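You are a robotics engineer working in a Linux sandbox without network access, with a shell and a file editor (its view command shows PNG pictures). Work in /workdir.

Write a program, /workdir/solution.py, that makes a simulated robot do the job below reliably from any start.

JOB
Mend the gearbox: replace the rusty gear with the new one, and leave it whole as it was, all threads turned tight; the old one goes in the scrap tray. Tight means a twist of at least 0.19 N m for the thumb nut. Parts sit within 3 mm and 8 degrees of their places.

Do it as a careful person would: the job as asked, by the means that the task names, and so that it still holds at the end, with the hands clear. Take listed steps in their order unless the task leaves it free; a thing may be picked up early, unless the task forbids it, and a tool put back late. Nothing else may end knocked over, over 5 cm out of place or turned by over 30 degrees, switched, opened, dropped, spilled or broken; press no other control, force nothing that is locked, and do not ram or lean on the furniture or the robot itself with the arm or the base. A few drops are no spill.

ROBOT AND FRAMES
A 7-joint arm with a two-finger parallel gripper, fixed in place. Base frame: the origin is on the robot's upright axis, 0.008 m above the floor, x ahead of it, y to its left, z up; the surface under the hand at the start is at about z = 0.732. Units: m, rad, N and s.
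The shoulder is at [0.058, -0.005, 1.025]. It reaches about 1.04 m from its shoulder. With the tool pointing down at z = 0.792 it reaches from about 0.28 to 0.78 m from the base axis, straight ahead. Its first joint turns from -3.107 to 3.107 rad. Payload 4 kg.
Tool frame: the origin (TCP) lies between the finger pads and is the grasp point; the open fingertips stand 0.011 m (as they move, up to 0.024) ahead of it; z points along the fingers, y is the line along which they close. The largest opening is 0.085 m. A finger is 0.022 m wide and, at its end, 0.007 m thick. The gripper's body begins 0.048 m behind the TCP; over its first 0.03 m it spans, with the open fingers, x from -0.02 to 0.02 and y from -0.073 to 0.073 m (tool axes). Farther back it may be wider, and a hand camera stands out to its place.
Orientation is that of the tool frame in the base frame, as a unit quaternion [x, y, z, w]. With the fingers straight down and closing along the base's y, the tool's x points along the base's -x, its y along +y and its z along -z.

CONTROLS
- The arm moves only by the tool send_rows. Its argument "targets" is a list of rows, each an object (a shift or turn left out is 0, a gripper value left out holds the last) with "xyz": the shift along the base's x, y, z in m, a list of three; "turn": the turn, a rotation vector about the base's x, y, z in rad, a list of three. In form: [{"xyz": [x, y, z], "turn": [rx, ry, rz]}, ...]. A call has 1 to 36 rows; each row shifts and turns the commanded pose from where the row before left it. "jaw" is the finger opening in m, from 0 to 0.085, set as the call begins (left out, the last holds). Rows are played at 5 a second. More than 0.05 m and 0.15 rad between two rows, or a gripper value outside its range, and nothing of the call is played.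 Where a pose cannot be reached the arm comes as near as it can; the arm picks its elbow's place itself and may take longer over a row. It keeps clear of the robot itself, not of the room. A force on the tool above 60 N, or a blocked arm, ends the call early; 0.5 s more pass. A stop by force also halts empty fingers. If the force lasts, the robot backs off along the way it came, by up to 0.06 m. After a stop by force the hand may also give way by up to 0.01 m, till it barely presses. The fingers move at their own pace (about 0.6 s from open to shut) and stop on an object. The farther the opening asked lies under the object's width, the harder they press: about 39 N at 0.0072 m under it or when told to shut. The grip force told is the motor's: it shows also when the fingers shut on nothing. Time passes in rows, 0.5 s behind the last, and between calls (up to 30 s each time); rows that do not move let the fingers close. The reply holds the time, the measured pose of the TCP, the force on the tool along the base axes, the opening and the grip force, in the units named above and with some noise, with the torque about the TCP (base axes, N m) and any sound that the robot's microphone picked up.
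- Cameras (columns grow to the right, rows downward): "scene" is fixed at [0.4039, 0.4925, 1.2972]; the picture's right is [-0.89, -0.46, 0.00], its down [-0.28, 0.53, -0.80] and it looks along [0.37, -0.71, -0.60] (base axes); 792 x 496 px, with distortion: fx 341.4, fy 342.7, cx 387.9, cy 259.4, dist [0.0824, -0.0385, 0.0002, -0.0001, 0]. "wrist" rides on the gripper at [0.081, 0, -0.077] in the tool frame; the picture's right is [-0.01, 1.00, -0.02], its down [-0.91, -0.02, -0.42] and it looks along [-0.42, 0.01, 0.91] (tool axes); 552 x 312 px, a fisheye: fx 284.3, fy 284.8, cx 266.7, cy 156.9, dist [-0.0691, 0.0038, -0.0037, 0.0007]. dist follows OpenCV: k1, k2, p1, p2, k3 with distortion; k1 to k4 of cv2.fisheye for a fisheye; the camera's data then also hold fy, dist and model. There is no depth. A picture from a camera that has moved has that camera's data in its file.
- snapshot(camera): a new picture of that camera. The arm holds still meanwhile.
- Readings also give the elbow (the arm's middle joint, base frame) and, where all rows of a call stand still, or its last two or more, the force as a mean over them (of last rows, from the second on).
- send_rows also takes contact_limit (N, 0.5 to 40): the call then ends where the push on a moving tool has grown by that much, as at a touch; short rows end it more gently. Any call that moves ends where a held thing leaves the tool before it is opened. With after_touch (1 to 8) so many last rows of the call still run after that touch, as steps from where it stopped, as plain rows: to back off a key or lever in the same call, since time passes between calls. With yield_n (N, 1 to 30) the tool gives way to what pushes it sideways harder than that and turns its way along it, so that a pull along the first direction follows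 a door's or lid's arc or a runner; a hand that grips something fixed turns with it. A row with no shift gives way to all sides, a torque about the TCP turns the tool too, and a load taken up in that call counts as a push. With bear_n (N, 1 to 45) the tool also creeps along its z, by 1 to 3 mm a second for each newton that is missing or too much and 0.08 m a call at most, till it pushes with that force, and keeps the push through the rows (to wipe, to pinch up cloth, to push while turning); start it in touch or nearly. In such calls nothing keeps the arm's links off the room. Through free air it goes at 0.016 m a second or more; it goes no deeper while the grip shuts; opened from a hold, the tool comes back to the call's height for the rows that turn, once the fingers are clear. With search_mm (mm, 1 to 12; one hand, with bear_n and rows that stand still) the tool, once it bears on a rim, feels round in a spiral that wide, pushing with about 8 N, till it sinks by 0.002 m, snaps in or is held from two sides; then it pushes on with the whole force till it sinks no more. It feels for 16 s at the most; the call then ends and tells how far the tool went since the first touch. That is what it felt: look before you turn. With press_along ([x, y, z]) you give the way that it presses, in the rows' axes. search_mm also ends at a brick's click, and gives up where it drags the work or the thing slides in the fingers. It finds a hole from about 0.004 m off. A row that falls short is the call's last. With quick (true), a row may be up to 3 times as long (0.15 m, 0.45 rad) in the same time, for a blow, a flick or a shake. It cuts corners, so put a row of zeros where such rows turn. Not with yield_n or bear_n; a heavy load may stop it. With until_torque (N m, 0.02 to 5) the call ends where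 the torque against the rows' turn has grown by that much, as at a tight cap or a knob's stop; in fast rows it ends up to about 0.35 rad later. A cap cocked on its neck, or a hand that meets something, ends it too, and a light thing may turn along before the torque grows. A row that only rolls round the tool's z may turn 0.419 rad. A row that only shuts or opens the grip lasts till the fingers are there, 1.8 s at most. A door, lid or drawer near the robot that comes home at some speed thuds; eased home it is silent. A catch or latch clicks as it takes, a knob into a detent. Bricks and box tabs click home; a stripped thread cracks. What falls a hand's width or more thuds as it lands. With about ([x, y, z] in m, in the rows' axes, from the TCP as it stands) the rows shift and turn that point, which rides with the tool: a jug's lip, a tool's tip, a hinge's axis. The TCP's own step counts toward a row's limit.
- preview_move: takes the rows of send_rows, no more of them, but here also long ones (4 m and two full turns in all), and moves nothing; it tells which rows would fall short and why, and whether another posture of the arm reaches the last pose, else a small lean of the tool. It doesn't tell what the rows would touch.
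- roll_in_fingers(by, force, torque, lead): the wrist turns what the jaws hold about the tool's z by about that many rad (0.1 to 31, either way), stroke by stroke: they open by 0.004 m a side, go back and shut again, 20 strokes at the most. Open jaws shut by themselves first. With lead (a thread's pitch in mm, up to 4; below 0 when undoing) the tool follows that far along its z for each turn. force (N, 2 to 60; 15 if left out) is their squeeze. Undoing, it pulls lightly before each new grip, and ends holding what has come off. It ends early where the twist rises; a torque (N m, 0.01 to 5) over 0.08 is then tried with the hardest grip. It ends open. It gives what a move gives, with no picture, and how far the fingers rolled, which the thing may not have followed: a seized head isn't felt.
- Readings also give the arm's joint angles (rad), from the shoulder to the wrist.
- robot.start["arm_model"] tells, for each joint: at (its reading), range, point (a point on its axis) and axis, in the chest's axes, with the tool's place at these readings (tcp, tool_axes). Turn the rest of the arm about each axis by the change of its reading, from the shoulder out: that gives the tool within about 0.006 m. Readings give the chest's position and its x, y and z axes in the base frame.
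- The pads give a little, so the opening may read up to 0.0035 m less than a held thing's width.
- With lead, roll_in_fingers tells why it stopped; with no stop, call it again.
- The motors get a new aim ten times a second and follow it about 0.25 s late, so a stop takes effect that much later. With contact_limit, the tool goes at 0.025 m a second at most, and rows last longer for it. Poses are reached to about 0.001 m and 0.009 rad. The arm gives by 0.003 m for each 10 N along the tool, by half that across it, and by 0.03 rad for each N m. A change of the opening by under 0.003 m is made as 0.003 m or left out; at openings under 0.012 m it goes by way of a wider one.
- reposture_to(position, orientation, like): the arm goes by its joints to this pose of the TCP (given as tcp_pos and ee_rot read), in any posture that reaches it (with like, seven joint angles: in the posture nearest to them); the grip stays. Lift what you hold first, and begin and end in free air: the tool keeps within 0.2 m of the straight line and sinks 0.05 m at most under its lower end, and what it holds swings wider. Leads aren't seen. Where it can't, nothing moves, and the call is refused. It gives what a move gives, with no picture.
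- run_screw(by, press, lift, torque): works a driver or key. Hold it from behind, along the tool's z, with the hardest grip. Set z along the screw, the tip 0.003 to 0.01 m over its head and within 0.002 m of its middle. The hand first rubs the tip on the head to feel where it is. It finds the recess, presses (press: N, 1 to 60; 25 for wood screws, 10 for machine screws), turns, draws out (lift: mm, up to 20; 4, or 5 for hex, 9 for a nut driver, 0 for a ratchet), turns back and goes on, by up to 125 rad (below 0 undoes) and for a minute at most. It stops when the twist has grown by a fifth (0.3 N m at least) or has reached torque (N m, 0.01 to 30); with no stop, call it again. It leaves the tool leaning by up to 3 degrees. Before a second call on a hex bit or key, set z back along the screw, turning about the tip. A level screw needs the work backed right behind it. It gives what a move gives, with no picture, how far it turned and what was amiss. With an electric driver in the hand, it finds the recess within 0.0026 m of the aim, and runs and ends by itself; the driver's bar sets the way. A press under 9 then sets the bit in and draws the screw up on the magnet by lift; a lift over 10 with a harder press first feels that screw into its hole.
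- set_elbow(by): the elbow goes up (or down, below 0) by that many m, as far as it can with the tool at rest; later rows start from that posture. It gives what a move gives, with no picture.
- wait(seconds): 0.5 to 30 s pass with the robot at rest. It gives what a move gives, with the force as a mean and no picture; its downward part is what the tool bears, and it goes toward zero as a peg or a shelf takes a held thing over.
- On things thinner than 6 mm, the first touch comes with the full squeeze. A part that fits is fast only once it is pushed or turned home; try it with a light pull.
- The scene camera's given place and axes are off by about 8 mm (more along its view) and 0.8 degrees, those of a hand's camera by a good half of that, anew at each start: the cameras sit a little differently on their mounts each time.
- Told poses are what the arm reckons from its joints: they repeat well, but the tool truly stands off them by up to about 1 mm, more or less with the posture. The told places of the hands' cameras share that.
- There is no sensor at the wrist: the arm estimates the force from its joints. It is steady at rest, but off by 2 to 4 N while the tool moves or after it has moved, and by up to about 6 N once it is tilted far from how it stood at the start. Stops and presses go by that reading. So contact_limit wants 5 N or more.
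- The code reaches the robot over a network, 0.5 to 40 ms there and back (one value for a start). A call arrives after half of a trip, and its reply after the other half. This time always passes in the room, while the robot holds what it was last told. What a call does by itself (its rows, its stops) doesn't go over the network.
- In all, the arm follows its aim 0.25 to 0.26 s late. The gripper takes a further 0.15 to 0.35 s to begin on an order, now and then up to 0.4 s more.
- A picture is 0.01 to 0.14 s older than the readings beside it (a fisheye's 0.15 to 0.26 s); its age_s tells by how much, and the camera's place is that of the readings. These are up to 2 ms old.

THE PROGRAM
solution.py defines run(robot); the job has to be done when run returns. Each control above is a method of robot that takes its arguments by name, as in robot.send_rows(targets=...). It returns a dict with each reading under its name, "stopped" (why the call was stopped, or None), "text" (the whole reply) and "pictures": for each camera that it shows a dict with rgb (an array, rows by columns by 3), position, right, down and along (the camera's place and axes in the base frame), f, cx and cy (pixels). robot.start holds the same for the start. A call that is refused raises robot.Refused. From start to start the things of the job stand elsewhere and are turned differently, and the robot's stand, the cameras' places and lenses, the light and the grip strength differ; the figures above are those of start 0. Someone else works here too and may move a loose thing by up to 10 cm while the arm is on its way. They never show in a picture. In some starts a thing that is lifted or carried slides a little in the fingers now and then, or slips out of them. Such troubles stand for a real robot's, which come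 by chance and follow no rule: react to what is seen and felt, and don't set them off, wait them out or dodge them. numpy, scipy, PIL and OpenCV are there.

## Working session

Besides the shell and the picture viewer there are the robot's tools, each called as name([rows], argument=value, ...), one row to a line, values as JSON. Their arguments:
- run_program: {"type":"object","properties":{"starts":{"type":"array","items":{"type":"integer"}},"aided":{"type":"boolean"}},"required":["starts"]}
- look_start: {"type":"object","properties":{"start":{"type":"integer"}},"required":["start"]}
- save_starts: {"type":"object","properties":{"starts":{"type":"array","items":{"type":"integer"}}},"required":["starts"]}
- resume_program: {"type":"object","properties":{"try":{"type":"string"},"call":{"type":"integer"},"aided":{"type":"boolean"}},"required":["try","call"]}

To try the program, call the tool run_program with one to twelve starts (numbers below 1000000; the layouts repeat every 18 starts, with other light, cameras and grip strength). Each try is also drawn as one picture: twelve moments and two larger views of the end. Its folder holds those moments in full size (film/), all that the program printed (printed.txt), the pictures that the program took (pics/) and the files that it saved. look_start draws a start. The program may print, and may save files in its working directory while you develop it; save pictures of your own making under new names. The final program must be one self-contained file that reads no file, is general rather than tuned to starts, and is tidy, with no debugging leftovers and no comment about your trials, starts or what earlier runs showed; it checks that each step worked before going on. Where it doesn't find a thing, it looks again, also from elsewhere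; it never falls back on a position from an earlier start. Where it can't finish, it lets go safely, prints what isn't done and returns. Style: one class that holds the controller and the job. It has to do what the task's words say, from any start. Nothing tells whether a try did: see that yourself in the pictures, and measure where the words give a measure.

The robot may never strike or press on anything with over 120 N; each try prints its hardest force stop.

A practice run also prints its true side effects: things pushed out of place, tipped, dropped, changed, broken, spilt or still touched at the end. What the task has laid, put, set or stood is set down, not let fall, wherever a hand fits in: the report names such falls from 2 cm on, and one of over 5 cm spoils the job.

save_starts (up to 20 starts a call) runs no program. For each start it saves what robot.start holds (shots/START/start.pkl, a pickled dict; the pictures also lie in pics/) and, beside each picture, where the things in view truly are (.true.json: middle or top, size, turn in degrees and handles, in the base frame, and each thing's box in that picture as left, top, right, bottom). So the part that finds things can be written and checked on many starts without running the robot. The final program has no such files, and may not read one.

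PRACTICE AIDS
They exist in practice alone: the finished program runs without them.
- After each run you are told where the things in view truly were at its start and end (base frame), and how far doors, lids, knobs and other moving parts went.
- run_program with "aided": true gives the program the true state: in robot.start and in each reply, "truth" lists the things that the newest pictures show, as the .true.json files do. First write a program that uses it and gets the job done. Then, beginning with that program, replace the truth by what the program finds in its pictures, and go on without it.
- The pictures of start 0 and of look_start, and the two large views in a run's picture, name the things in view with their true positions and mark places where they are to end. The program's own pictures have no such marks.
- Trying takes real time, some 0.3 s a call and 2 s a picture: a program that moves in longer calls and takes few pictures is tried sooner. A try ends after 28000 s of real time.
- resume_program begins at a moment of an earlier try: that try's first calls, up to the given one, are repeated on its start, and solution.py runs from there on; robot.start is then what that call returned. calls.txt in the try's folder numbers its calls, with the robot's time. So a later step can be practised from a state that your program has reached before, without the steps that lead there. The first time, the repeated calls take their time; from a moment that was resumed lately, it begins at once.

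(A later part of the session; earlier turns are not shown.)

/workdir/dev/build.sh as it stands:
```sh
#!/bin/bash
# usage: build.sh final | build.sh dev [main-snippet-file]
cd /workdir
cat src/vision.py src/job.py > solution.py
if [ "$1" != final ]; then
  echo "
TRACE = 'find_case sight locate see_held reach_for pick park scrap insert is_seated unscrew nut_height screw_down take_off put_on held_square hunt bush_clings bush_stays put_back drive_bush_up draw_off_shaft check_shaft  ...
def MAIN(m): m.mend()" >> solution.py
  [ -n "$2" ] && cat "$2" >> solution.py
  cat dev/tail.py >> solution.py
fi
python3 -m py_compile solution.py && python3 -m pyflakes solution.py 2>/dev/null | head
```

```bash
cd /workdir && sed -n 480,970p src/job.py
```

```text
        slides = [frame(view.hand[:3, :3] @ [x, 0, z]) @ turned(expected, middle, lean * view.hand[:3, 1])
                  for x in np.arange(-8, 9, 1.0) * MM for z in np.arange(-8, 4, 1.5) * MM
                  for lean in np.radians(np.arange(-40, 41, 4))]
        likeliest = slides[agreement(part, [view], self.mount, np.array(slides), 1.2).argmax()]
        guesses = [likeliest] + [turned(expected, middle, math.pi * view.hand[:3, 1])] * (part is NUT)
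        slid = best_of(fit(part, [view], self.mount, guess, spread(2, 2, 3, 3), others) for guess in guesses)
        if slid.quality > best.quality + 0.12:
            best = slid
        if best.quality > 0.35:
            self.in_hand = np.linalg.inv(view.hand) @ best.pose
        return best.quality > 0.35

    # ------------------------------------------------------------------------------------------ handling

    @staticmethod
    def side(pose):
        """Which way round the hand goes on a part that has to be gripped across its y."""
        return 0.0 if abs(roll_of(frame(pose[:3, 3], yaw_of(pose)))) < 2.7 else math.pi

    def grip_on(self, name):
        """A pinch and the hand's pose for it: as the part's seat needs them if that can be done, else as it can."""
        part, pose = THINGS[name], self.case @ SEATS[name] if name in self.fitted else self.at[name]
        yaw = yaw_of(hand_at(pose[:3, 3])) if name in ROUND else yaw_of(pose) + self.side(self.case)
        if name in self.fitted:
            return part.pinches[0], frame(placed(pose, part.pinches[0].tcp), yaw - (STROKE / 2 if name in NUTS else 0))
        return plan_grip(part, pose, self.ground(name), yaw, self.missed)

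    def reach_for(self, name, views):
        """Brings the open fingers round a part. Returns its pose, or None if that failed."""
        part, (grip, hand) = THINGS[name], self.grip_on(name)
        if grip is None:
            return None
        self.grip = grip
        self.missed.append(hand)
        self.travel(drawn_in(raised(hand, 0.028)), jaw=grip.opening)
        self.straighten_elbow()
        view, others = self.look(), self.bodies(name)
        if name in self.fitted:
            pose, seat = self.case @ SEATS[name], self.case_in(view) @ SEATS[name]
            heights, unsure = ((0, THREAD / 2, THREAD), 3) if part is NUT else ((0,), 0.1)
            found = best_of(fit(part, [view], self.mount, raised(seat, height), spread(0.3, unsure, 0.05, 0.3), others)
                            for height in heights)
            spun = best_of(fit(part, [view], self.mount, seat @ frame(yaw=turn), spread(0.3, 0.1, 0.05, 8), others)
                           for turn in part.turns if part is RUSTY_GEAR)
            found = spun if spun.quality > found.quality + 0.12 else found
        else:
            pose = self.at[name]
            found = resting(part, views + [view], self.mount, pose, others, self.table)
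            found = fit(part, [view], self.mount, found.pose, spread(1.5, 0.1, 0.1, 3), others)
        if found.quality > 0.4:
            self.learn_colours(name, view, found.pose)
        elif visible(part, view, self.mount, found.pose, others).sum() > 25:
            return None
        hand = found.pose @ np.linalg.inv(pose) @ hand
        self.move(drawn_in(raised(hand, 0.02)))
        if self.lower(hand, 6 * MM if part in (GEAR, WASHER) else 0.0) > 3.5 * MM:
            self.move(drawn_in(raised(hand, 0.028)))
            return None
        return found.pose

    def take(self, name, pose):
        """Notes that the shut fingers hold a part that lay at the pose; they have centred and aligned it."""
        if name == 'new gear' and pose[:3, 2] @ self.hand[:3, 2] > 0.8:     # the fingertips rest on its face
            tips = placed(np.linalg.inv(pose) @ self.hand, underside(self.grip))
            gap = (tips[:, 2] - GEAR.summit(tips)).min()
            pose = pose @ frame(gap * UP) if abs(gap) < 6 * MM else pose
        in_hand = np.linalg.inv(self.hand) @ pose
        middle = placed(in_hand, self.grip.at)
        axis = in_hand[:3, :3] @ (UP if self.grip.across is None else self.grip.across)
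        aligned = axis * ([1, 0, 1] if self.grip.across is None else [0, 1, 0])
        turn = np.cross(axis, aligned / np.linalg.norm(aligned))
        self.held, self.in_hand = name, frame((0, -middle[1], 0)) @ turned(in_hand, middle, turn)
        self.fitted.discard(name)
        self.at.pop(name, None)
        self.missed.clear()

    def pick(self, name):
        """Grips a part and lifts it clear. Returns whether it is held."""
        views, seat = [], self.case @ SEATS[name]
        if self.held == name:
            return True
        if name not in self.fitted:
            views = self.locate(name, 0.0 if name in (*ROUND, *self.astray) else roll_of(self.grip_on(name)[1]))
            if name in NUTS and apart(self.at[name], seat) < 2.5 * MM:
                self.fitted.add(name)
        pose = self.reach_for(name, views)
        if pose is not None:
            self.play([self.aim], jaw=0.0)
            if abs(self.width - self.grip.width) > 3.5 * MM:
                self.let_go()
            elif name in NUTS and name in self.fitted:
                self.unscrew(name, pose[2, 3] - seat[2, 3])
            else:
                self.take(name, pose)
                if name == 'old gear' and apart(pose, seat) < 6 * MM and pose[2, 3] < seat[2, 3] + 0.022:
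                    self.draw_off_shaft(raised(self.aim, seat[2, 3] - pose[2, 3]))
                elif not self.lift(0.028):
                    self.at[name] = pose
                    self.let_go()
        if not self.held and name not in self.fitted:
            self.astray.add(name)
        elif len(self.missed) > 2:
            self.missed.clear()
            self.lose(name)
        return self.held == name

    def bush_clings(self):
        """Whether the bush's brass shows in the held gear's bore, on the side where a sunken bush is hidden."""
        view = self.look()
        self.see_held(view)
        bore, hub = arc(0, np.arange(2.5, 8, 0.5), 17.9, -yaw_of(self.in_hand), 0.8), arc(15, (2, 4), 17.9, 0, 2.5)
        return brassy(view, self.mount, view.hand @ self.in_hand, bore, hub) > 0.08

    def bush_shows(self, view, pose):
        """Whether the far side of the bush's rim, seen aslant, stands out as brass against the case's floor."""
        away = pose[:3, 3] - view.eye[:3, 3]
        rim, floor = arc(0, [5.3], 20, 0, 0.5), [(5.3, y, 20) for y in (-10, -8, 8, 10)]
        return brassy(view, self.mount, frame(pose[:3, 3], math.atan2(away[1], away[0])), rim, floor) > 0.5

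    def bush_sinks(self):
        """Sways the lifted gear till the washer, which clings to it and carries the bush, has sunk back."""
        lifted = self.aim
        for k, sway in enumerate(np.tile([0, 1, 0, 1.5], 6) * MM):
            if not self.bush_clings():
                return True
            easing = k // 6 * 0.5 * MM * np.array([math.cos(2.4 * k), math.sin(2.4 * k), 0])
            self.play(swaying([frame(easing) @ lifted] * 24, sway))
        return False

    def bush_stays(self, free):
        """Rocks the gear off the bush at that pose. A bush that has come along is felt against the shaft, or is seen
        to be missing from it; then the gear ends over the shaft."""
        mouth, clear = placed(free @ self.in_hand, 2 * MM * UP), raised(free, 0.026)
        self.move(free, step=0.004)
        self.play([turned(free, mouth, 0.07 * (1 - k / 18) * math.sin(k * math.pi / 3) * axis)
                   for axis in np.eye(3)[:2] for k in range(1, 19)])
        side = self.case[:3, 1] * math.copysign(1, self.case[:3, 1] @ (SHOULDER - mouth))
        self.play(way(free, frame(6 * MM * side) @ free, MM) + [frame(6 * MM * side) @ free])
        if side @ (self.hand - free)[:3, 3] < 3.5 * MM:
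            self.play(way(self.aim, free, 0.004) + swaying([free] * 16, 1.5 * MM))
            return False
        aside = min((clear @ frame((0, y, 0.012)) for y in (-0.075, 0.075)), key=stretch)
        self.move(free, drawn_in(clear), step=0.008)
        self.move(drawn_in(raised(clear, 0.012)), drawn_in(aside), step=0.02)
        if self.is_seated('bush', self.look()) or self.put_backs > 1:
            return True
        self.move(drawn_in(raised(clear, 0.012)), drawn_in(clear), step=0.02)
        return False

    def put_back(self):
        """Pushes the held rusty gear home on its shaft again and lets go, unless it does not get onto the shaft."""
        gear = self.hand @ self.in_hand
        self.move(turned(self.aim, gear[:3, 3], np.cross(gear[:3, 2], UP)))
        if self.work_down(raised(self.aim, (self.case @ SEATS['old gear'] - gear)[2, 3])) < 0.02:
            self.let_go()
            self.fitted.add('old gear')
            self.put_backs += 1

    def drive_bush_up(self):
        """Pushes the bush half way out at the held gear's top, over the pinion's spindle, so that it can be gripped."""
        self.move(drawn_in(raised(self.aim, 0.04)), step=0.008)
        for height in (0.012, 0.006):
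            view = self.look()
            self.see_held(view)
            onto = frame(placed(self.case_in(view), SPINDLE) - (self.hand @ self.in_hand)[:3, 3]) @ self.hand
            self.move(raised(onto, height), step=0.015)
        self.bush_rise = 0.01 - self.work_down(raised(onto, -0.01))
        self.move(raised(onto, 0.01), step=0.004)

    def draw_off_shaft(self, seated):
        """Lifts the rusty gear so that the washer and, unless it sticks, the bush stay behind; seated is the hand's
        pose on the gear at home."""
        if not self.lift(max(seated[2, 3] + 0.011 - self.aim[2, 3], MM)):
            raise RuntimeError('the rusty gear holds fast')
        if not self.bush_sinks():
            self.drive_bush_up()
        elif not self.bush_stays(raised(seated, 0.024)):
            self.put_back()

    def let_go(self):
        self.held = None
        self.play([self.aim], jaw=max(self.grip.opening, min(self.width + 0.005, 0.085)))
        self.move(drawn_in(raised(self.aim, 0.03)), step=0.015)

    def free_spot(self, room, inward):
        """The bare place nearest the case that has so much room, in reach with the wrist so far inward of it."""
        free = self.bare.astype(np.uint8)
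        cell = self.grid[0, 1, 0] - self.grid[0, 0, 0]
        for body, pose in self.bodies(self.held):
            cells = (placed(pose, body.points) - self.grid[0, 0])[:, :2] / cell
            cv2.fillConvexPoly(free, cv2.convexHull(cells.round().astype(np.int32)), 0)
        lack = np.maximum(room - cv2.distanceTransform(free, cv2.DIST_L2, 5) * cell, 0)
        out = np.linalg.norm((self.grid - SHOULDER)[..., :2], axis=-1)
        nearest = 0.33 + 0.7 * max(inward, 0)
        farthest = np.clip(np.linalg.norm((self.case[:3, 3] - SHOULDER)[:2]), nearest + 0.08, 0.64 + min(inward, 0))
        unreached = abs(out - out.clip(nearest, farthest))
        cost = np.linalg.norm(self.grid - self.case[:3, 3], axis=-1) + 20 * lack + 5 * unreached
        return self.grid[np.unravel_index(cost.argmin(), cost.shape)]

    def righting_lean(self):
        """The lean of the hand that brings the held part as nearly upright as may be."""
        part = THINGS[self.held]
        return 0.0 if self.grip.across is UP else np.clip(slant_of(part, self.in_hand[:3, 2]), -LEAN_OVER, part.lean)

    def hand_for(self, spot, roll):
        """The hand's pose that sets the held part on a spot; one held by its faces is leant so that it lies down."""
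        hand = hand_at(spot, roll, self.righting_lean()) @ nudge([0, 0, 0, 0.45 * round(self.in_hand[1, 2]), 0, 0])
        fingers = hand[2, 3] - placed(hand, underside(self.grip))[:, 2].min()
        return frame([*(spot - (hand @ self.in_hand)[:3, 3])[:2], max(self.hangs(hand), fingers)]) @ hand

    def park(self):
        """Sets the held part down on the table, turned so that it can be gripped again."""
        name, part = self.held, THINGS[self.held]
        for _ in range(5):
            lean, roll = self.righting_lean(), roll_of(self.hand)
            if lean > 0.5:
                spot = self.free_spot(max(part.room, 0.09), WRIST * math.sin(lean) * math.cos(0.7))
                roll = math.copysign(0.7, bearing(spot) - bearing(self.case[:3, 3]))
            else:
                regrip = 0.0 if name in ROUND else wrap(roll + yaw_of(self.in_hand) + self.side(self.case))
                roll = np.clip(roll + np.clip(regrip, -2.4, 2.4) - regrip, -2.8, 2.8)
                spot = self.free_spot(part.room, WRIST * math.sin(lean) * math.cos(roll))
            self.travel(raised(self.hand_for(spot, roll), 0.022))
            self.see_held(self.look())
            goal = self.hand_for(spot, roll)
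            self.move(raised(goal, 0.014))
            if self.lower(goal, 0.006) < 0.008 and self.reading['stopped']:
                self.at[name] = self.hand @ self.in_hand
                if tilt_of(self.at[name]) > 0.35:
                    self.astray.add(name)
                else:
                    self.at[name] = frame(spot, yaw_of(self.at[name]))
                self.let_go()
                return
            self.bare &= np.linalg.norm(self.grid - spot, axis=-1) > 0.03
        raise RuntimeError(f'there is no free place for the {name}')

    def scrap(self):
        """Sets the held gear down in the tray."""
        roll = roll_of(self.hand)

        def in_tray():
            spot = self.at['tray'][:3, 3] + 4 * MM * UP
            inward = np.array([-math.cos(bearing(spot)), -math.sin(bearing(spot)), 0])
            hand = self.hand_for(spot, roll)
            shift = np.clip(stretch(hand) - EASY_STRETCH, 0, 0.01) * inward
            return leaned_out(frame(shift) @ hand, spot + shift + 0.027 * inward)

        for _ in range(4):
            self.travel(drawn_in(raised(in_tray(), 0.055)))
            view, last = self.look(), self.at['tray']
            self.see_held(view)
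            if not self.sight('tray', view):
                self.locate('tray')
            if apart(last, self.at['tray']) < 0.01:
                self.move(raised(in_tray(), 0.035))
                if self.lower(in_tray(), 0.005) < 0.01:
                    pose, floor = self.hand @ self.in_hand, self.at['tray'][2, 3] + TRAY.face
                    self.at['old gear'] = pose if tilt_of(pose) > 0.9 else frame([*pose[:2, 3], floor], yaw_of(pose))
                    self.let_go()
                    return
        raise RuntimeError('the old gear could not be set into the tray')

    def held_square(self):
        """Whether the held part lies in the fingers as the case needs it."""
        yaw = -yaw_of(self.in_hand) if self.held in ROUND else self.side(self.case)
        off = offset(np.linalg.inv(frame(THINGS[self.held].pinches[0].tcp, yaw)), self.in_hand)
        return abs(off[:3]).max() < 3 * MM and np.linalg.norm(off[3:5]) < 0.045 and abs(off[5]) < 0.15

    def over_seat(self, case):
        """The upright hand's pose that brings the held part to its seat."""
        seat, in_hand = case @ SEATS[self.held], frame(self.in_hand[:3, 3], yaw_of(self.in_hand))
        yaw = yaw_of(hand_at(seat[:3, 3]) @ in_hand) if self.held in ROUND else yaw_of(seat)
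        return frame(seat[:3, 3], yaw) @ np.linalg.inv(in_hand)

    def insert(self):
        """Lowers the held part over its pins. Returns whether it went home; it is still held."""
        name, entry = self.held, ENTRY[self.held]
        short = THREAD if name in NUTS else 0.0
        high = max(entry, CLEARANCE - SEATS[name][2, 3] - 0.004)
        self.travel(drawn_in(raised(self.over_seat(self.case), high)))
        self.straighten_elbow()
        for attempt in range(5):
            view = self.look()
            if not self.see_held(view) or not self.held_square():
                return False
            goal = self.over_seat(self.case_in(view))
            self.move(raised(goal, entry), step=0.008)
            if attempt == 0 and high > entry + 0.005:
                continue
            goal = raised(goal, short)
            gap = self.lower(goal, 0.002)
            if gap > 2 * MM and not (name == 'new gear' and gap < 0.012):
                self.play([self.aim] * 3, bear_n=8, search_mm=3)
                gap = self.lower(raised(self.aim, goal[2, 3] - self.aim[2, 3]), 0.002)
            if name == 'new gear' and 2 * MM < gap < 0.012:
                bore = (self.hand @ self.in_hand)[:3, 3]
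                meshing = [turned(self.aim, bore, 0.08 * math.sin(k * math.pi / 8) * UP) for k in range(33)]
                self.play(swaying(meshing, MM), bear_n=4)
                gap = self.lower(raised(self.aim, goal[2, 3] - self.aim[2, 3]), 0.002)
            if gap < 2 * MM:
                return True
            self.move(raised(self.aim, goal[2, 3] - short + entry - self.aim[2, 3]), step=0.005)
        return False

    def lose(self, name):
        """Notes that a part is not on its seat, but somewhere about."""
        self.fitted.discard(name)
        self.astray.add(name)
        self.at[name] = self.case @ SEATS[name]

    def is_seated(self, name, view):
        part, seat, others = THINGS[name], self.case_in(view) @ SEATS[name], self.bodies(name)
        found = best_of(fit(part, [view], self.mount, seat @ frame(yaw=turn), spread(0.7, 2, 1, 4), others)
                        for turn in ((0, -TOOTH, TOOTH) if part is GEAR else (0,)))
        off = offset(seat, found.pose)
        return (found.quality > (0.3 if part is BUSH else 0.45)
                and max(math.hypot(*off[:2]), off[2]) < 2.5 * MM and abs(off[5]) < math.radians(5)
                and (part is not BUSH or self.bush_shows(view, found.pose)))

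    # ------------------------------------------------------------------------------------------ nuts

    def unscrew(self, name, height):
        """Turns the gripped nut, which stands so far up its thread, off it stroke by stroke. Ends holding it."""
        foot = self.aim[:3, 3] - height * UP
        for _ in range(16):
            height = min(height + PITCH * STROKE / (2 * math.pi), THREAD + MM)
            self.roll_to(hand_at(foot + height * UP, STROKE / 2), jaw=0.0)
            if abs(self.width - self.grip.width) > 2.5 * MM:
                self.let_go()
                self.lose(name)
                return
            if height > THREAD:
                self.take(name, self.hand @ frame(-self.grip.tcp))
                if self.lift(0.016, step=0.002, pull=6):
                    return
                self.held = None
                self.fitted.add(name)
            self.roll_to(hand_at(foot + height * UP, -STROKE / 2), jaw=self.grip.opening)
        raise RuntimeError(f'the {name} does not come off')

    def nut_height(self, name, expected):
        """How far a nut on its stud is above its seat, and its pose."""
        view = self.look()
        seat = self.case_in(view) @ SEATS[name]
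        found = fit(NUT, [view], self.mount, raised(seat, expected), spread(0.15, 3, 0.05, 1), self.bodies(name))
        return found.pose[2, 3] - seat[2, 3], found.pose

    def tighten(self, point):
        """Turns the nut at the point till its twist stops the hand, then nips it up till the fingers slip, since a
        jolt can pass for the twist. Returns whether the twist was enough."""
        self.move(hand_at(point))
        for _ in range(4):
            self.note(self.robot.roll_in_fingers(by=16, lead=PITCH / MM, torque=TIGHTEN))
            self.aim, stop = self.hand, self.reading['stopped'] or ''
            centred = frame(point, yaw_of(self.aim))
            self.play([self.aim, centred] + spin(centred, wrap(-roll_of(centred) - 1) + 1), jaw=self.grip.opening)
            self.move(hand_at(point))
            slipped_at = re.search(r'about ([\d.]+) N m', stop)
            if 'torque asked for' in stop or slipped_at and float(slipped_at[1]) > 0.25:
                self.play([self.aim @ frame(yaw=-angle) for angle in np.linspace(0, NIP, 11)], jaw=0.0)
                return True
        return False

    def screw_down(self, name):
        """Runs the held nut down its stud and tightens it. Returns whether it is tight on the cover."""
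        self.roll_to(hand_at(self.aim[:3, 3] - 1.5 * MM * UP, -STROKE / 2))
        height = THREAD
        for _ in range(14):
            self.roll_to(hand_at(self.aim[:3, 3] + MM * UP, STROKE / 2), jaw=self.grip.opening)
            self.play([self.aim])
            height, pose = self.nut_height(name, height)
            start = hand_at(placed(pose, self.grip.tcp), STROKE / 2)
            self.move(start)
            if height < 1.5 * MM:
                break
            self.roll_to(hand_at(start[:3, 3] - 1.5 * MM * UP, -STROKE / 2), jaw=0.0)
        else:
            raise RuntimeError(f'the {name} does not run down its thread')
        tight = self.tighten(start[:3, 3])
        self.let_go()
        return tight and self.nut_height(name, 0)[0] < 3 * MM

    # ------------------------------------------------------------------------------------------ the steps

    def persist(self, step):
        """Repeats a step until it says that it is done; a part that slips out is fetched again."""
        for attempt in range(14):
            try:
                if attempt and self.case is not None:
                    self.move(drawn_in(raised(self.aim, 0.03)), step=0.015)
                    self.follow_case()
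                if step():
                    return
            except (InterruptedError, self.robot.Refused) as trouble:
                print(trouble)
                self.aim = self.hand
        raise RuntimeError('a step failed too often')

    def take_off(self, name):
        if not self.pick(name):
            return False
        self.park()
        return name not in self.astray and self.sight(name, self.look(), 0.5)

    def discard_old_gear(self):
        if self.pick('old gear'):
            self.scrap()
            in_tray = np.linalg.inv(self.at['tray']) @ self.at['old gear']
            try:
                view = self.locate('tray')[0]
                self.at['old gear'] = self.at['tray'] @ in_tray
                if not self.sight('old gear', view, 0.5):
                    self.locate('old gear')
            except RuntimeError as trouble:
                print(f'{trouble}, but the old gear was felt to rest in the tray')
        if 'old gear' in self.fitted:
            return False
        return abs(offset(self.at['tray'], self.at['old gear'])[:3]).max() < 0.03

    def check_shaft(self):
        """Sees that the washer and the bush have stayed on the shaft; what has not is put on again later."""
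        missing, shaft = self.fitted & {'washer', 'bush'}, (self.case @ SEATS['bush'])[:3, 3]
        for roll in (1.5, -1.5, 2.5):
            if missing:
                self.travel(drawn_in(hand_at(shaft, roll) @ frame((-0.02, 0, 0.085))), jaw=0.085)
                view = self.look()
                missing = {name for name in missing if not self.is_seated(name, view)}
        for name in missing:
            self.lose(name)
        if 'bush' in missing and self.bush_rise is not None:
            self.at['bush'] = raised(self.at['old gear'], self.bush_rise)
            self.astray.discard('bush')
        return 'washer' in self.fitted or 'bush' not in self.fitted or self.take_off('bush')

    def put_on(self, name):
        if name in self.fitted:
            return True
        if not self.pick(name):
            if name in self.fitted:
                self.lose(name)
            return False
        if not (self.held_square() and self.insert()):
            self.park()
            return False
        self.held, done = None, False
        self.fitted.add(name)
        try:
            if name in NUTS:
                done = self.screw_down(name)
            else:
                self.let_go()
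                done = self.is_seated(name, self.look())
        finally:
            if not done:
                self.lose(name)
        return done

    def steps(self):
        yield 'find the gearbox, the new gear and the tray', lambda: self.find_everything() or True
        for name in (*NUTS, 'cover', 'rod'):
            yield f'take the {name} off', lambda name=name: self.take_off(name)
        yield 'put the rusty gear in the scrap tray', self.discard_old_gear
        yield 'check the washer and the bush', self.check_shaft
        for name in ('washer', 'bush', 'new gear', 'rod', 'cover', *NUTS):
            yield f'have the {name} on', lambda name=name: self.put_on(name)

    def stand_clear(self):
        self.held = None
        self.play([self.aim], jaw=min(self.width + 0.006, 0.085))
        self.travel(drawn_in(frame([*self.aim[:2, 3], self.table + 0.22], yaw_of(self.aim)), 0.62))

    def mend(self):
        to_do = list(self.steps())
        try:
            while to_do:
                self.persist(to_do[0][1])
                to_do.pop(0)
            print('The gearbox is mended.')
        except RuntimeError as trouble:
            print(f'stopped: {trouble}. Not done:', '; '.join(words for words, _ in to_do))
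        for finish in (self.park, self.stand_clear) if self.held else (self.stand_clear,):
            try:
                finish()
            except (InterruptedError, RuntimeError, self.robot.Refused) as trouble:
                print(trouble)
                self.aim = self.hand


def run(robot):
    GearboxMender(robot).mend()
```

```bash
cd /workdir && dev/build.sh dev && cat dev/tail.py && cat dev/sum.sh && cat dev/ny.py && awk 'length>120' src/*.py | head
```

```text
# ======================= development harness =======================
import pickle, time, traceback, functools
LOG = []; RECS = []; G = Record(calls=0, t=0, truth={}, m=None, depth=0)
def dbg(*a):
    LOG.append(f'[{G.calls} {G.t:.0f}] ' + ' '.join(str(x) for x in a))
def r1(a, n=1): return np.round(a, n).tolist()
def six(o): return r1(np.r_[o[:3] * 1e3, np.degrees(o[3:])])
class Proxy:
    def __init__(self, robot): self._r = robot; self.start = robot.start; self.Refused = robot.Refused
    def __getattr__(self, name):
        f = getattr(self._r, name)
        def call(**kw):
            r = f(**kw); G.calls += 1; G.t = r.get('t', G.t)
            if r.get('truth'):
                G.truth = [t for t in r['truth'] if 'centre' in t and 'foot_top_z' in t]
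            if name == 'snapshot':
                m = G.m
                RECS.append(dict(tag=G.stack[-1] if G.stack else '', call=G.calls, pic=r['pictures']['wrist'], truth=r.get('truth'), held=m.held, in_hand=m.in_hand, fitted=set(m.fitted), at=dict(m.at), case=m.case, mount=m.mount,
                                 **{k: m.reading.get(k) for k in ('t', 'tcp_pos', 'ee_rot', 'grip_width', 'joint angles')}))
                dbg('  snap', len(RECS) - 1)
            else:
                o = {k: v for k, v in kw.items() if k not in ('targets', 'position', 'orientation', 'like')}
                extra = [l for l in r['text'].split('\n') if not l.startswith(('t:', 'tcp', 'ee_', 'contact_f', 'wrist_t', 'grip_w', 'grasp', 'joint', 'elbow', 'chest', 'mean f'))]
                dbg('  ', name[:4], len(kw.get('targets', ())), o, 'p', r1(np.array(r['tcp_pos']) * 1e3), 'aimerr', r1((np.array(r['tcp_pos']) - G.m.aim[:3, 3]) * 1e3), 'f', r['contact_force'], 'tz', r['wrist_torque'][2], 'w', r['grip_width'], 'j3,7', r['joint angles'][2], r['joint angles'][6], ' '.join(extra)[:330].replace("the force on the tool changed by as much as was asked; the commanded pose now lies on the row's line, as far along as the tool got", 'TOUCH'))
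            return r
        return call
G.stack = []
_fit = fit
NAMES = {id(v): k for k, v in dict(OPEN=OPEN_CASE, SHUT=SHUT_CASE, COVER=COVER, NUT=NUT, ROD=ROD, GEAR=GEAR, TRAY=TRAY, RUSTY=RUSTY_GEAR, WASHER=WASHER, BUSH=BUSH).items()}
def fit(part, views, mount, anchor, *a, **k):
    f = _fit(part, views, mount, anchor, *a, **k)
    if G.stack[-1:] not in (['find_case'], ['hunt']): dbg('     fit', NAMES.get(id(part)), len(views), 'q', round(f.quality, 2), 'd', six(offset(anchor, f.pose)), 'at', r1(f.pose[:3, 3] * 1e3))
    return f
def TRUE(name):
    key = {'old gear': 'rusty', 'new gear': 'new'}.get(name, name.split()[-1])
    return [(t['centre'], t['tilt']) for t in G.truth if key in t['name'] or key == 'new' and t['name'] == 'gear']
def traced(name):
    f = getattr(GearboxMender, name)
    @functools.wraps(f)
    def g(self, *a, **k):
        dbg(' ' * len(G.stack) + '>' + name, [x for x in a if isinstance(x, str)], self.held or ''); G.stack.append(name)
        try: out = f(self, *a, **k)
        except Exception as e:
            dbg('!' + name, repr(e)); raise
        finally: G.stack.pop()
        if name == 'see_held': dbg('   in hand', six(offset(frame(-THINGS[self.held].pinches[0].tcp), self.in_hand)))
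        if name == 'find_case' and out: dbg('   case', r1(self.case[:3, 3] * 1e3), round(math.degrees(yaw_of(self.case)), 1), 'mount', six(offset(np.eye(4), self.mount)), [(t['centre'], t['foot_top_z'], t['yaw']) for t in G.truth if t['name'] == 'gear case'])
        if name == 'hunt': dbg('   HUNT', a[0], round(out.quality, 2), r1(placed(out.pose, THINGS[a[0]].hull.mean(0)) * 1e3), 'tilt', round(math.degrees(tilt_of(out.pose))), TRUE(a[0]))
        if name == 'bush_clings': dbg('   ', TRUE('bush'))
        if name == 'grip_on' and out[0] is not None and a[0] not in self.fitted: dbg('   PLAN', a[0], round(out[0].opening * 1e3), 'roll', round(roll_of(out[1]), 2), 'tilt', round(tilt_of(out[1]), 2), 'pinch', r1(placed(np.linalg.inv(out[1]) @ self.at[a[0]], out[0].at) * 1e3))
        if name == 'nut_height': dbg('   height', round(out[0] * 1e3, 2))
        if isinstance(out, (bool, np.bool_)): dbg('   <' + name, out)
        if name in ('park', 'scrap', 'is_seated', 'screw_down'): flush()
        return out
    setattr(GearboxMender, name, g)
for _n in TRACE:
    if hasattr(GearboxMender, _n): traced(_n)
def flush():
    open('log.txt', 'w').write('\n'.join(LOG) + '\n')
def run(robot):
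    t0 = time.time()
    G.m = GearboxMender(Proxy(robot))
    try: MAIN(G.m)
    except Exception: print(traceback.format_exc()[-900:]); dbg(traceback.format_exc())
    flush(); pickle.dump(RECS, open('recs.pkl', 'wb')); print('sim', G.t, 'real', round(time.time() - t0), 'calls', G.calls)
#!/bin/bash
for d in /workdir/runs/$1_*; do L=$d/log.txt; echo "${d##*start}: cling $(grep -c '>bush_clings' $L) bushok $(grep -A12 ">is_seated \['bush'\] old" $L | grep "<is_seated" | awk '{print substr($4,1,1)}' | tr -d '\n') retry $(grep -c '>follow_case' $L) hunt $(grep -c HUNT $L) notsq $(grep -c '<held_square False' $L) search $(grep -c search_mm $L) mesh $(grep -c "'bear_n': 4" $L) liftF $(grep -c '<lift False' $L) seatF $(grep -c '<is_seated False' $L) tight $(grep ' roll ' $L | grep -o 'torque asked for\|about [0-9.]* N m' | sed 's/torque asked for/T/; s/about //; s/ N m//' | tr '\n' ' ')"; done
from vt import *
import glob,re
for d in sorted(sum([glob.glob('/workdir/runs/%s_*'%a) for a in sys.argv[1:]],[])):
    R=load(d.split('/')[-1]); log=open(d+'/log.txt').readlines(); out=[]
    def nn(r,p):
        n=[t for t in r['truth'] or [] if 'centre' in t and t['name']=='thumb nut' and np.hypot(*(np.array(t['centre'])-p)[:2])<.02]
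        return n[0]['yaw'] if n else np.nan
    for c in [int(l[1:].split()[0]) for l in log if '<screw_down' in l]:
        a=[r for r in R if r['call']<=c][-1]; b=[r for r in R if r['call']<c and r['tag']=='insert'][-1]; p=b['tcp_pos']
        later=[y for y in (nn(r,p) for r in R if r['call']>=c) if y==y]
        rolls=[re.search(r"rolled: ([.0-9]*)",l)[1][:4]+('T' if 'asked' in l else 'S' if 'slip' in l else '-') for l in log if ' roll ' in l and 'lead' in l and b['call']<int(l[1:].split()[0])<=c]
        out.append(f"{(nn(b,p)-nn(a,p))%360:3.0f} last seen {(nn(b,p)-later[-1])%360:3.0f} {' '.join(rolls):18}")
    print(d[-11:],' | '.join(out), [l[l.index('heard'):][:20] for l in log if 'heard' in l])
```

```bash
cd /workdir && sed -n 1,300p src/vision.py
```

```text
"""Mends the gearbox: nuts, cover and rod off, rusty gear to the scrap tray, new gear in, all back on.

Everything is found with the wrist camera, by fitting outline models of the parts to edges in its pictures.
Poses are 4 x 4 matrices. A part's frame has z up and its origin at the part's foot. The hand's frame lies at
the TCP, with z pointing back along the fingers and the camera on its -x side.
"""
import itertools
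import math
import re
from types import SimpleNamespace as Record

import cv2
import numpy as np
from scipy.spatial.transform import Rotation

MM = 0.001
UP = np.array([0.0, 0.0, 1.0])


# ---------------------------------------------------------------------------------------------------- poses

def frame(at=(0, 0, 0), yaw=0.0, lean=0.0):
    pose = np.eye(4)
    pose[:3, :3] = Rotation.from_euler('ZY', [yaw, lean]).as_matrix()
    pose[:3, 3] = at
    return pose


def nudge(step):
    """The pose for a shift and a rotation vector, given as six numbers."""
    pose = frame(step[:3])
    pose[:3, :3] = Rotation.from_rotvec(step[3:]).as_matrix()
    return pose


def offset(start, end):
    """The six numbers that nudge one pose into another."""
    pose = np.linalg.inv(start) @ end
    return np.r_[pose[:3, 3], Rotation.from_matrix(pose[:3, :3]).as_rotvec()]


def raised(pose, by):
    return frame(by * UP) @ pose


def turned(pose, pivot, turn):
    """A pose turned about a point by a rotation vector."""
    return nudge(np.r_[pivot, turn]) @ frame(-pivot) @ pose


def placed(pose, points):
    return points @ pose[:3, :3].T + pose[:3, 3]


def placed_each(poses, points):
    return points @ poses[:, :3, :3].transpose(0, 2, 1) + poses[:, None, :3, 3]


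def in_batches(function, poses):
    return np.concatenate([function(poses[first:first + 2000]) for first in range(0, len(poses), 2000)])


def yaw_of(pose):
    return math.atan2(-pose[0, 1], pose[1, 1])


def tilt_of(pose):
    return math.acos(np.clip(pose[2, 2], -1, 1))


def wrap(angle):
    return (angle + math.pi) % (2 * math.pi) - math.pi


def apart(a, b):
    """The horizontal distance between two poses."""
    return math.hypot(*(a[:2, 3] - b[:2, 3]))


# ---------------------------------------------------------------------------------------------------- models

def arc(x, radii, height, middle, half):
    """Level points at the radii from (x, 0), up to an angle to either side of a middle one."""
    return [(x + radius * math.cos(angle), radius * math.sin(angle), height)
            for radius in radii for angle in middle + np.linspace(-half, half, 5)]


def disc(x, y, radius, low, high, edges='t', hole=False):
    """An upright cylinder, in mm. Its edges: top (t), top with dark beyond (d), the same but chamfered (c), top from
    afar (f), bottom (b), bottom from underneath only (u) and bottom except from underneath (s)."""
    angles = np.linspace(0, 2 * math.pi, max(16, round(3.5 * radius)), endpoint=False)
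    out = np.c_[np.cos(angles), np.sin(angles)]
    return Record(rim=([x, y] + radius * out) * MM, out=out, low=low * MM, high=high * MM, edges=edges, hole=hole,
                  covers=lambda p: np.hypot(p[..., 0] - x * MM, p[..., 1] - y * MM) < radius * MM)


def box(x0, x1, y0, y1, low, high, edges='t', hole=False):
    """An upright box, in mm."""
    corners = np.array([[x0, y0], [x1, y0], [x1, y1], [x0, y1]], float)
    rim, out = [], []
    for a, b in zip(corners, np.roll(corners, -1, axis=0)):
        length = np.linalg.norm(b - a)
        along, margin = (b - a) / length, min(4, length / 4)
        for s in np.linspace(margin, length - margin, max(2, round(length / 3.5))):
            rim.append(a + s * along)
            out.append([along[1], -along[0]])
    middle, half = corners.mean(axis=0) * MM, np.ptp(corners, axis=0) / 2 * MM
    return Record(rim=np.array(rim) * MM, out=np.array(out), low=low * MM, high=high * MM, edges=edges, hole=hole,
                  covers=lambda p: (abs(p[..., 0] - middle[0]) < half[0]) & (abs(p[..., 1] - middle[1]) < half[1]))


def teeth(count, radius, high):
    """A gear's teeth, in mm, which show as dark radial lines (l)."""
    angles = (np.arange(count) + 0.5) * 2 * math.pi / count
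    radial = np.c_[np.cos(angles), np.sin(angles)]
    return Record(rim=radius * radial * MM, out=radial[:, ::-1] * [-1, 1], low=high * MM, high=high * MM, edges='l',
                  hole=False, covers=lambda p: False)


def model(solids, base=None, lift=0.0, **facts):
    """A part made of solids (a hole cuts those listed before it), maybe standing at lift on a base part."""
    def fills(points):
        local = points - lift * UP
        filled = np.zeros(points.shape[:-1], bool)
        for s in solids:
            here = s.covers(local) & (local[..., 2] > s.low) & (local[..., 2] <= s.high)
            filled = filled & ~here if s.hole else filled | here
        return filled | base.fills(points) if base else filled

    def summit(points):
        height = np.full(points.shape[:-1], -1.0)
        for s in solids:
            height = np.where(s.covers(points), s.low if s.hole else np.maximum(height, s.high), height)
        return height

    rows = [base.outline] if base else []
    for s in solids:
        for edge in s.edges:
            each = np.ones(len(s.rim))
            rows.append(np.c_[s.rim, each * (lift + (s.low if edge in 'bus' else s.high)), -s.out if s.hole else s.out,
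                              0 * each, each * ord(edge), each * (s.high - s.low)])
    outline = np.vstack(rows)
    points, out, facing = outline[:, :3], outline[:, 3:6], np.where(np.isin(outline[:, 6:7], list(b'bus')), -UP, UP)
    bare = (fills(points - 0.2 * MM * (out + facing)) & ~fills(points + 0.6 * MM * out - 0.2 * MM * facing)
            & ~fills(points + 0.4 * MM * (facing - out))) | (outline[:, 6] == ord('l'))
    outline, points, out, facing, kind = outline[bare], points[bare], out[bare], facing[bare], outline[bare, 6]
    hull = np.array([(*point, height) for s in solids if not s.hole for point in s.rim for height in (s.low, s.high)])
    return Record(fills=fills, summit=summit, hull=hull, outline=outline, points=points, out=out, facing=facing,
                  along=np.cross(facing, out), core=points - 1.4 * MM * (out + facing), wall=outline[:, 7],
                  top=facing[:, 2] > 0, line=kind == ord('l'), rough=kind == ord('f'), chamfer=kind == ord('c'),
                  dark=np.isin(kind, list(b'dc')), under=kind == ord('u'), side=kind == ord('s'),
                  **{'tint': None, 'turns': [0.0], 'lean': 1.05, 'vivid': 0.65, **facts})


def pinch(x, z, back, width, opening, across=None):
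    """A way to grip a part, in mm: about a point, with the TCP so far back, on a round face or along a direction."""
    return Record(at=np.array([x, 0, z]) * MM, tcp=np.array([x, 0, z + back]) * MM, back=back * MM, width=width * MM,
                  opening=opening * MM, across=across)


def purple(lab):
    return np.clip((np.minimum(lab[..., 1], lab[..., 1] - 1.5 * lab[..., 2] - 6) - 4) / 10, 0, 1)


def red(lab):
    return np.clip((lab[..., 1] - 0.35 * abs(lab[..., 2] - 15) - 0.2 * lab[..., 0] - 8) / 10, 0, 1)


def grey(lab):
    return np.clip(1.5 - np.hypot(lab[..., 1], lab[..., 2]) / 12, 0, 1) * np.clip((60 - lab[..., 0]) / 30, 0, 1)


TOOTH = math.radians(12)
STUDS = ((-40, -50), (40, 50))
COVER_SOLIDS = [box(-79, 69, -40, 40, 0, 3.2, 'tb'), disc(5, 0, 16.8, 3, 16), disc(5, 0, 4.6, 16, 19),
                disc(-57, 0, 12, 3, 8.3, ''), disc(-57, 0, 7.2, -1, 8.3, hole=True),
                *[disc(x, y, 11, 0, 3.2, 'tb') for x, y in STUDS],
                *[disc(x, y, 3.5, -1, 3.2, hole=True) for x, y in STUDS]]

# tint: the colour of the face at that height; turns: the yaws to try in a search; room: the free radius that the
# part needs on the table; lean: how far the hand can lean back, camera up, as it sets the part down; vivid: how well
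# its hue stands out, from 0 to 1; pinches: the first is for fitting the part, the others for when it has fallen.
OPEN_CASE = model([box(-100, 100, -65, 65, 0, 8, 'tb'), box(-79, 69, -39.7, 39.7, 8, 42.5),
                   box(-75.2, 65.2, -36.3, 36.3, 10, 42.5, hole=True), disc(-57, 0, 5.9, 10, 58.6),
                   disc(-57, 0, 12, 10, 27, ''), disc(-20, 0, 4, 10, 39, ''), box(22, 108, -8, 8, 16, 27, ''),
                   *[disc(x, y, 10.5, 8, 42.3) for x, y in STUDS], *[disc(x, y, 2.5, 42, 60.7) for x, y in STUDS]])
SHUT_CASE = model(COVER_SOLIDS, OPEN_CASE, 42.5 * MM, tint=purple, face=45.7 * MM, turns=np.radians(range(0, 360, 4)))
COVER = model(COVER_SOLIDS, tint=purple, face=3.2 * MM, turns=np.radians(range(0, 360, 3)), room=0.1,
              pinches=[pinch(5, 11, 19.5, 33.2, 48)])
NUT = model([disc(0, 0, 7, 0, 6, 's'), disc(0, 0, 13, 6, 15, 'tb'), disc(0, 0, 3.2, 0, 15, 'db', hole=True)],
            room=0.055, pinches=[pinch(0, 10.5, 16.5, 25.4, 36)])
ROD = model([disc(0, 0, 20, 0, 8, 'tb'), box(15, 42, -4.5, 4.5, 0, 8), disc(46, 0, 8.6, 0, 8, 'tb'),
             disc(0, 0, 16, -1, 8, hole=True), disc(46, 0, 4.7, -1, 8, hole=True)],
            turns=np.radians(range(0, 360, 4)), room=0.075,
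            pinches=[pinch(0, 4, 21, 39.6, 44), pinch(0, 4, 21, 39.6, 52), pinch(46, 4, 22, 17, 27),
                     pinch(0, 4, 24, 8, 26, UP), pinch(17.3, 4, 13, 74.5, 84, np.array([1.0, 0, 0]))])
GEAR = model([disc(0, 0, 25.5, 0, 7, 'f'), disc(0, 0, 24, 0, 8, ''), disc(0, 0, 24, -0.5, 0, 'u'), teeth(30, 26.7, 4.5),
              disc(6, 0, 14.7, 8, 16.9, 'c'), disc(6, 0, 13.7, 8, 17.9, ''),
              disc(0, 0, 6.7, -0.5, 17.9, 'du', hole=True)],
             tint=grey, face=7 * MM, turns=np.radians(range(0, 360, 15)), room=0.06, lean=1.25, vivid=0.4,
             pinches=[pinch(6, 13.5, 20, 30.1, 38), pinch(0, 4, 18, 53, 66)])
RUSTY_GEAR = model([disc(0, 0, 25.5, 0, 7, 'f'), disc(0, 0, 24, 0, 8), disc(0, 0, 24, -0.5, 0, 'u'),
                    disc(6, 0, 15, 8, 17.9), disc(0, 0, 6.45, -0.5, 17.9, 'tu', hole=True)],
                   turns=GEAR.turns, room=GEAR.room, vivid=0.5, pinches=GEAR.pinches)
WASHER = model([disc(0, 0, 15, 0, 3, 'tb'), disc(0, 0, 4.4, 0, 3, hole=True)], room=0.055,
               pinches=[pinch(0, 2, 22, 29.8, 38)])
BUSH = model([disc(0, 0, 6.4, 0, 20, 'tb'), disc(0, 0, 4.4, 0, 20, 'tb', hole=True)], room=0.05,
             pinches=[pinch(0, 10, 20, 12.4, 24)])
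TRAY = model([box(-54.8, 54.8, -54.8, 54.8, 0, 25, 'tb'), box(-52, 52, -52, 52, 3, 25, '', hole=True)], tint=red,
             face=3 * MM, turns=np.radians(range(0, 90, 4)))


def fingertip(opening):
    """How far the fingertips stand ahead of the TCP."""
    return np.interp(opening / MM, [8, 26, 36, 56, 70, 85], [25, 24.4, 23.6, 20.5, 17, 11.5]) * MM


# ---------------------------------------------------------------------------------------------------- pictures

def make_view(picture, hand, opening):
    """A wrist picture with the told poses of the camera and the hand."""
    eye = frame(picture['position'])
    eye[:3, :3] = Rotation.from_matrix(np.array([picture[k] for k in ('right', 'down', 'along')]).T).as_matrix()
    rgb = np.asarray(picture['rgb'], np.float32) / 255
    lab = cv2.cvtColor(rgb, cv2.COLOR_RGB2Lab)
    return Record(rgb=rgb, lab=lab, eye=eye, hand=hand, opening=opening, dist=np.array(picture['dist']),
                  focal=np.array([picture['f'], picture['fy']]), centre=np.array([picture['cx'], picture['cy']]))


def project(view, mount, points):
    """Fisheye pixels of points. The mount takes the camera's told pose to its true one."""
    eye = view.eye @ mount
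    local = (points - eye[:3, 3]) @ eye[:3, :3]
    radial = np.maximum(np.hypot(local[..., 0], local[..., 1]), 1e-9)
    angle = np.arctan2(radial, local[..., 2])
    bent = np.where(angle < 1.3, angle * np.polyval([*view.dist[::-1], 1], angle ** 2), 10)
    return view.centre + view.focal * (bent / radial)[..., None] * local[..., :2]


def sample(image, pixels, how=cv2.INTER_LINEAR):
    pixels = pixels.astype(np.float32)
    return cv2.remap(image, pixels[..., 0], pixels[..., 1], how)


def clear_pixels(view, mount):
    """1 where the picture shows the room, 0 at its rim and on the fingers."""
    mask = np.zeros(view.lab.shape[:2], np.float32)
    cv2.circle(mask, tuple(view.centre.round().astype(int).tolist()), 275, 1, -1)
    mask[:3] = mask[-3:] = mask[:, :3] = mask[:, -3:] = 0
    half, tip = view.opening / 2 / MM, -fingertip(view.opening) / MM
    for side in (-1, 1):
        for depth, inner, outer, low, high in ((12, -0.5, 9, -1, 38), (12, 6, 16, 12, 45), (19, 8, 55, 40, 60)):
            corners = itertools.product((-depth, depth), (side * (half + inner), side * (half + outer)),
                                        (tip + low, tip + high))
            pixels = project(view, mount, placed(view.hand, np.array(list(corners)) * MM))
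            cv2.fillConvexPoly(mask, cv2.convexHull(pixels.round().astype(np.int32)), 0)
    return mask


def grain(lab, blur):
    """Edge direction at each pixel, as a vector of twice its angle that is shorter for faint edges."""
    lab = lab * np.float32([1, 1.5, 1.5])
    gx, gy = cv2.Sobel(lab, -1, 1, 0, scale=1 / 8), cv2.Sobel(lab, -1, 0, 1, scale=1 / 8)
    xx, yy, xy = (gx * gx).sum(-1), (gy * gy).sum(-1), (gx * gy).sum(-1)
    return cv2.GaussianBlur(np.dstack([xx - yy, 2 * xy]) / (xx + yy + 6)[..., None], (0, 0), blur)


def curved(lab):
    """0 where the pixels lie on long straight edges, else 1."""
    field, pixels = grain(lab, 2.0), np.dstack(np.meshgrid(*map(np.arange, lab.shape[1::-1])))
    angle, strength = np.arctan2(field[..., 1], field[..., 0]) / 2, (field ** 2).sum(-1) + 1e-4
    along = np.dstack([-np.sin(angle), np.cos(angle)])
    runs_on = [np.min([(sample(field, pixels + sign * far * along) * field).sum(-1) for far in (12, 24, 36)], axis=0)
               for sign in (-1, 1)]
    return np.clip(1.5 - 2.5 * np.max(runs_on, axis=0) / strength, 0, 1)


def likeness(view, colours):
    """From 0 to 1, how much commoner each pixel's hue is among the colours than in the picture."""
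    def hues(rgb):
        log = np.log(rgb + 0.03)
        return ((log[..., ::2] - log[..., 1:2]) * 25 + 50).clip(0, 99).astype(int) @ [100, 1]

    def shares(bins, blur):
        return cv2.GaussianBlur(np.bincount(bins.ravel(), minlength=10000).reshape(100, 100) / bins.size, (0, 0), blur)

    pixels = hues(cv2.GaussianBlur(view.rgb, (0, 0), 0.8))
    own, common = shares(hues(colours), 2.5).ravel()[pixels], shares(pixels, 0.8).ravel()[pixels]
    return (own / (own + common)).astype(np.float32)


def brassy(view, mount, pose, points, plain):
    """The share of some points that look like brass, dull or glaring, beside plain ones; all in mm from the pose."""
    colours, reference = (sample(view.lab, project(view, mount, placed(pose, np.array(p) * MM))[None])[0]
                          for p in (points, plain))
    lighter, _, yellower = (colours - np.median(reference, axis=0)).T
    return ((lighter > 15) | (yellower > np.where(lighter > -8, 6, 12))).mean()


def doubled(direction):
```

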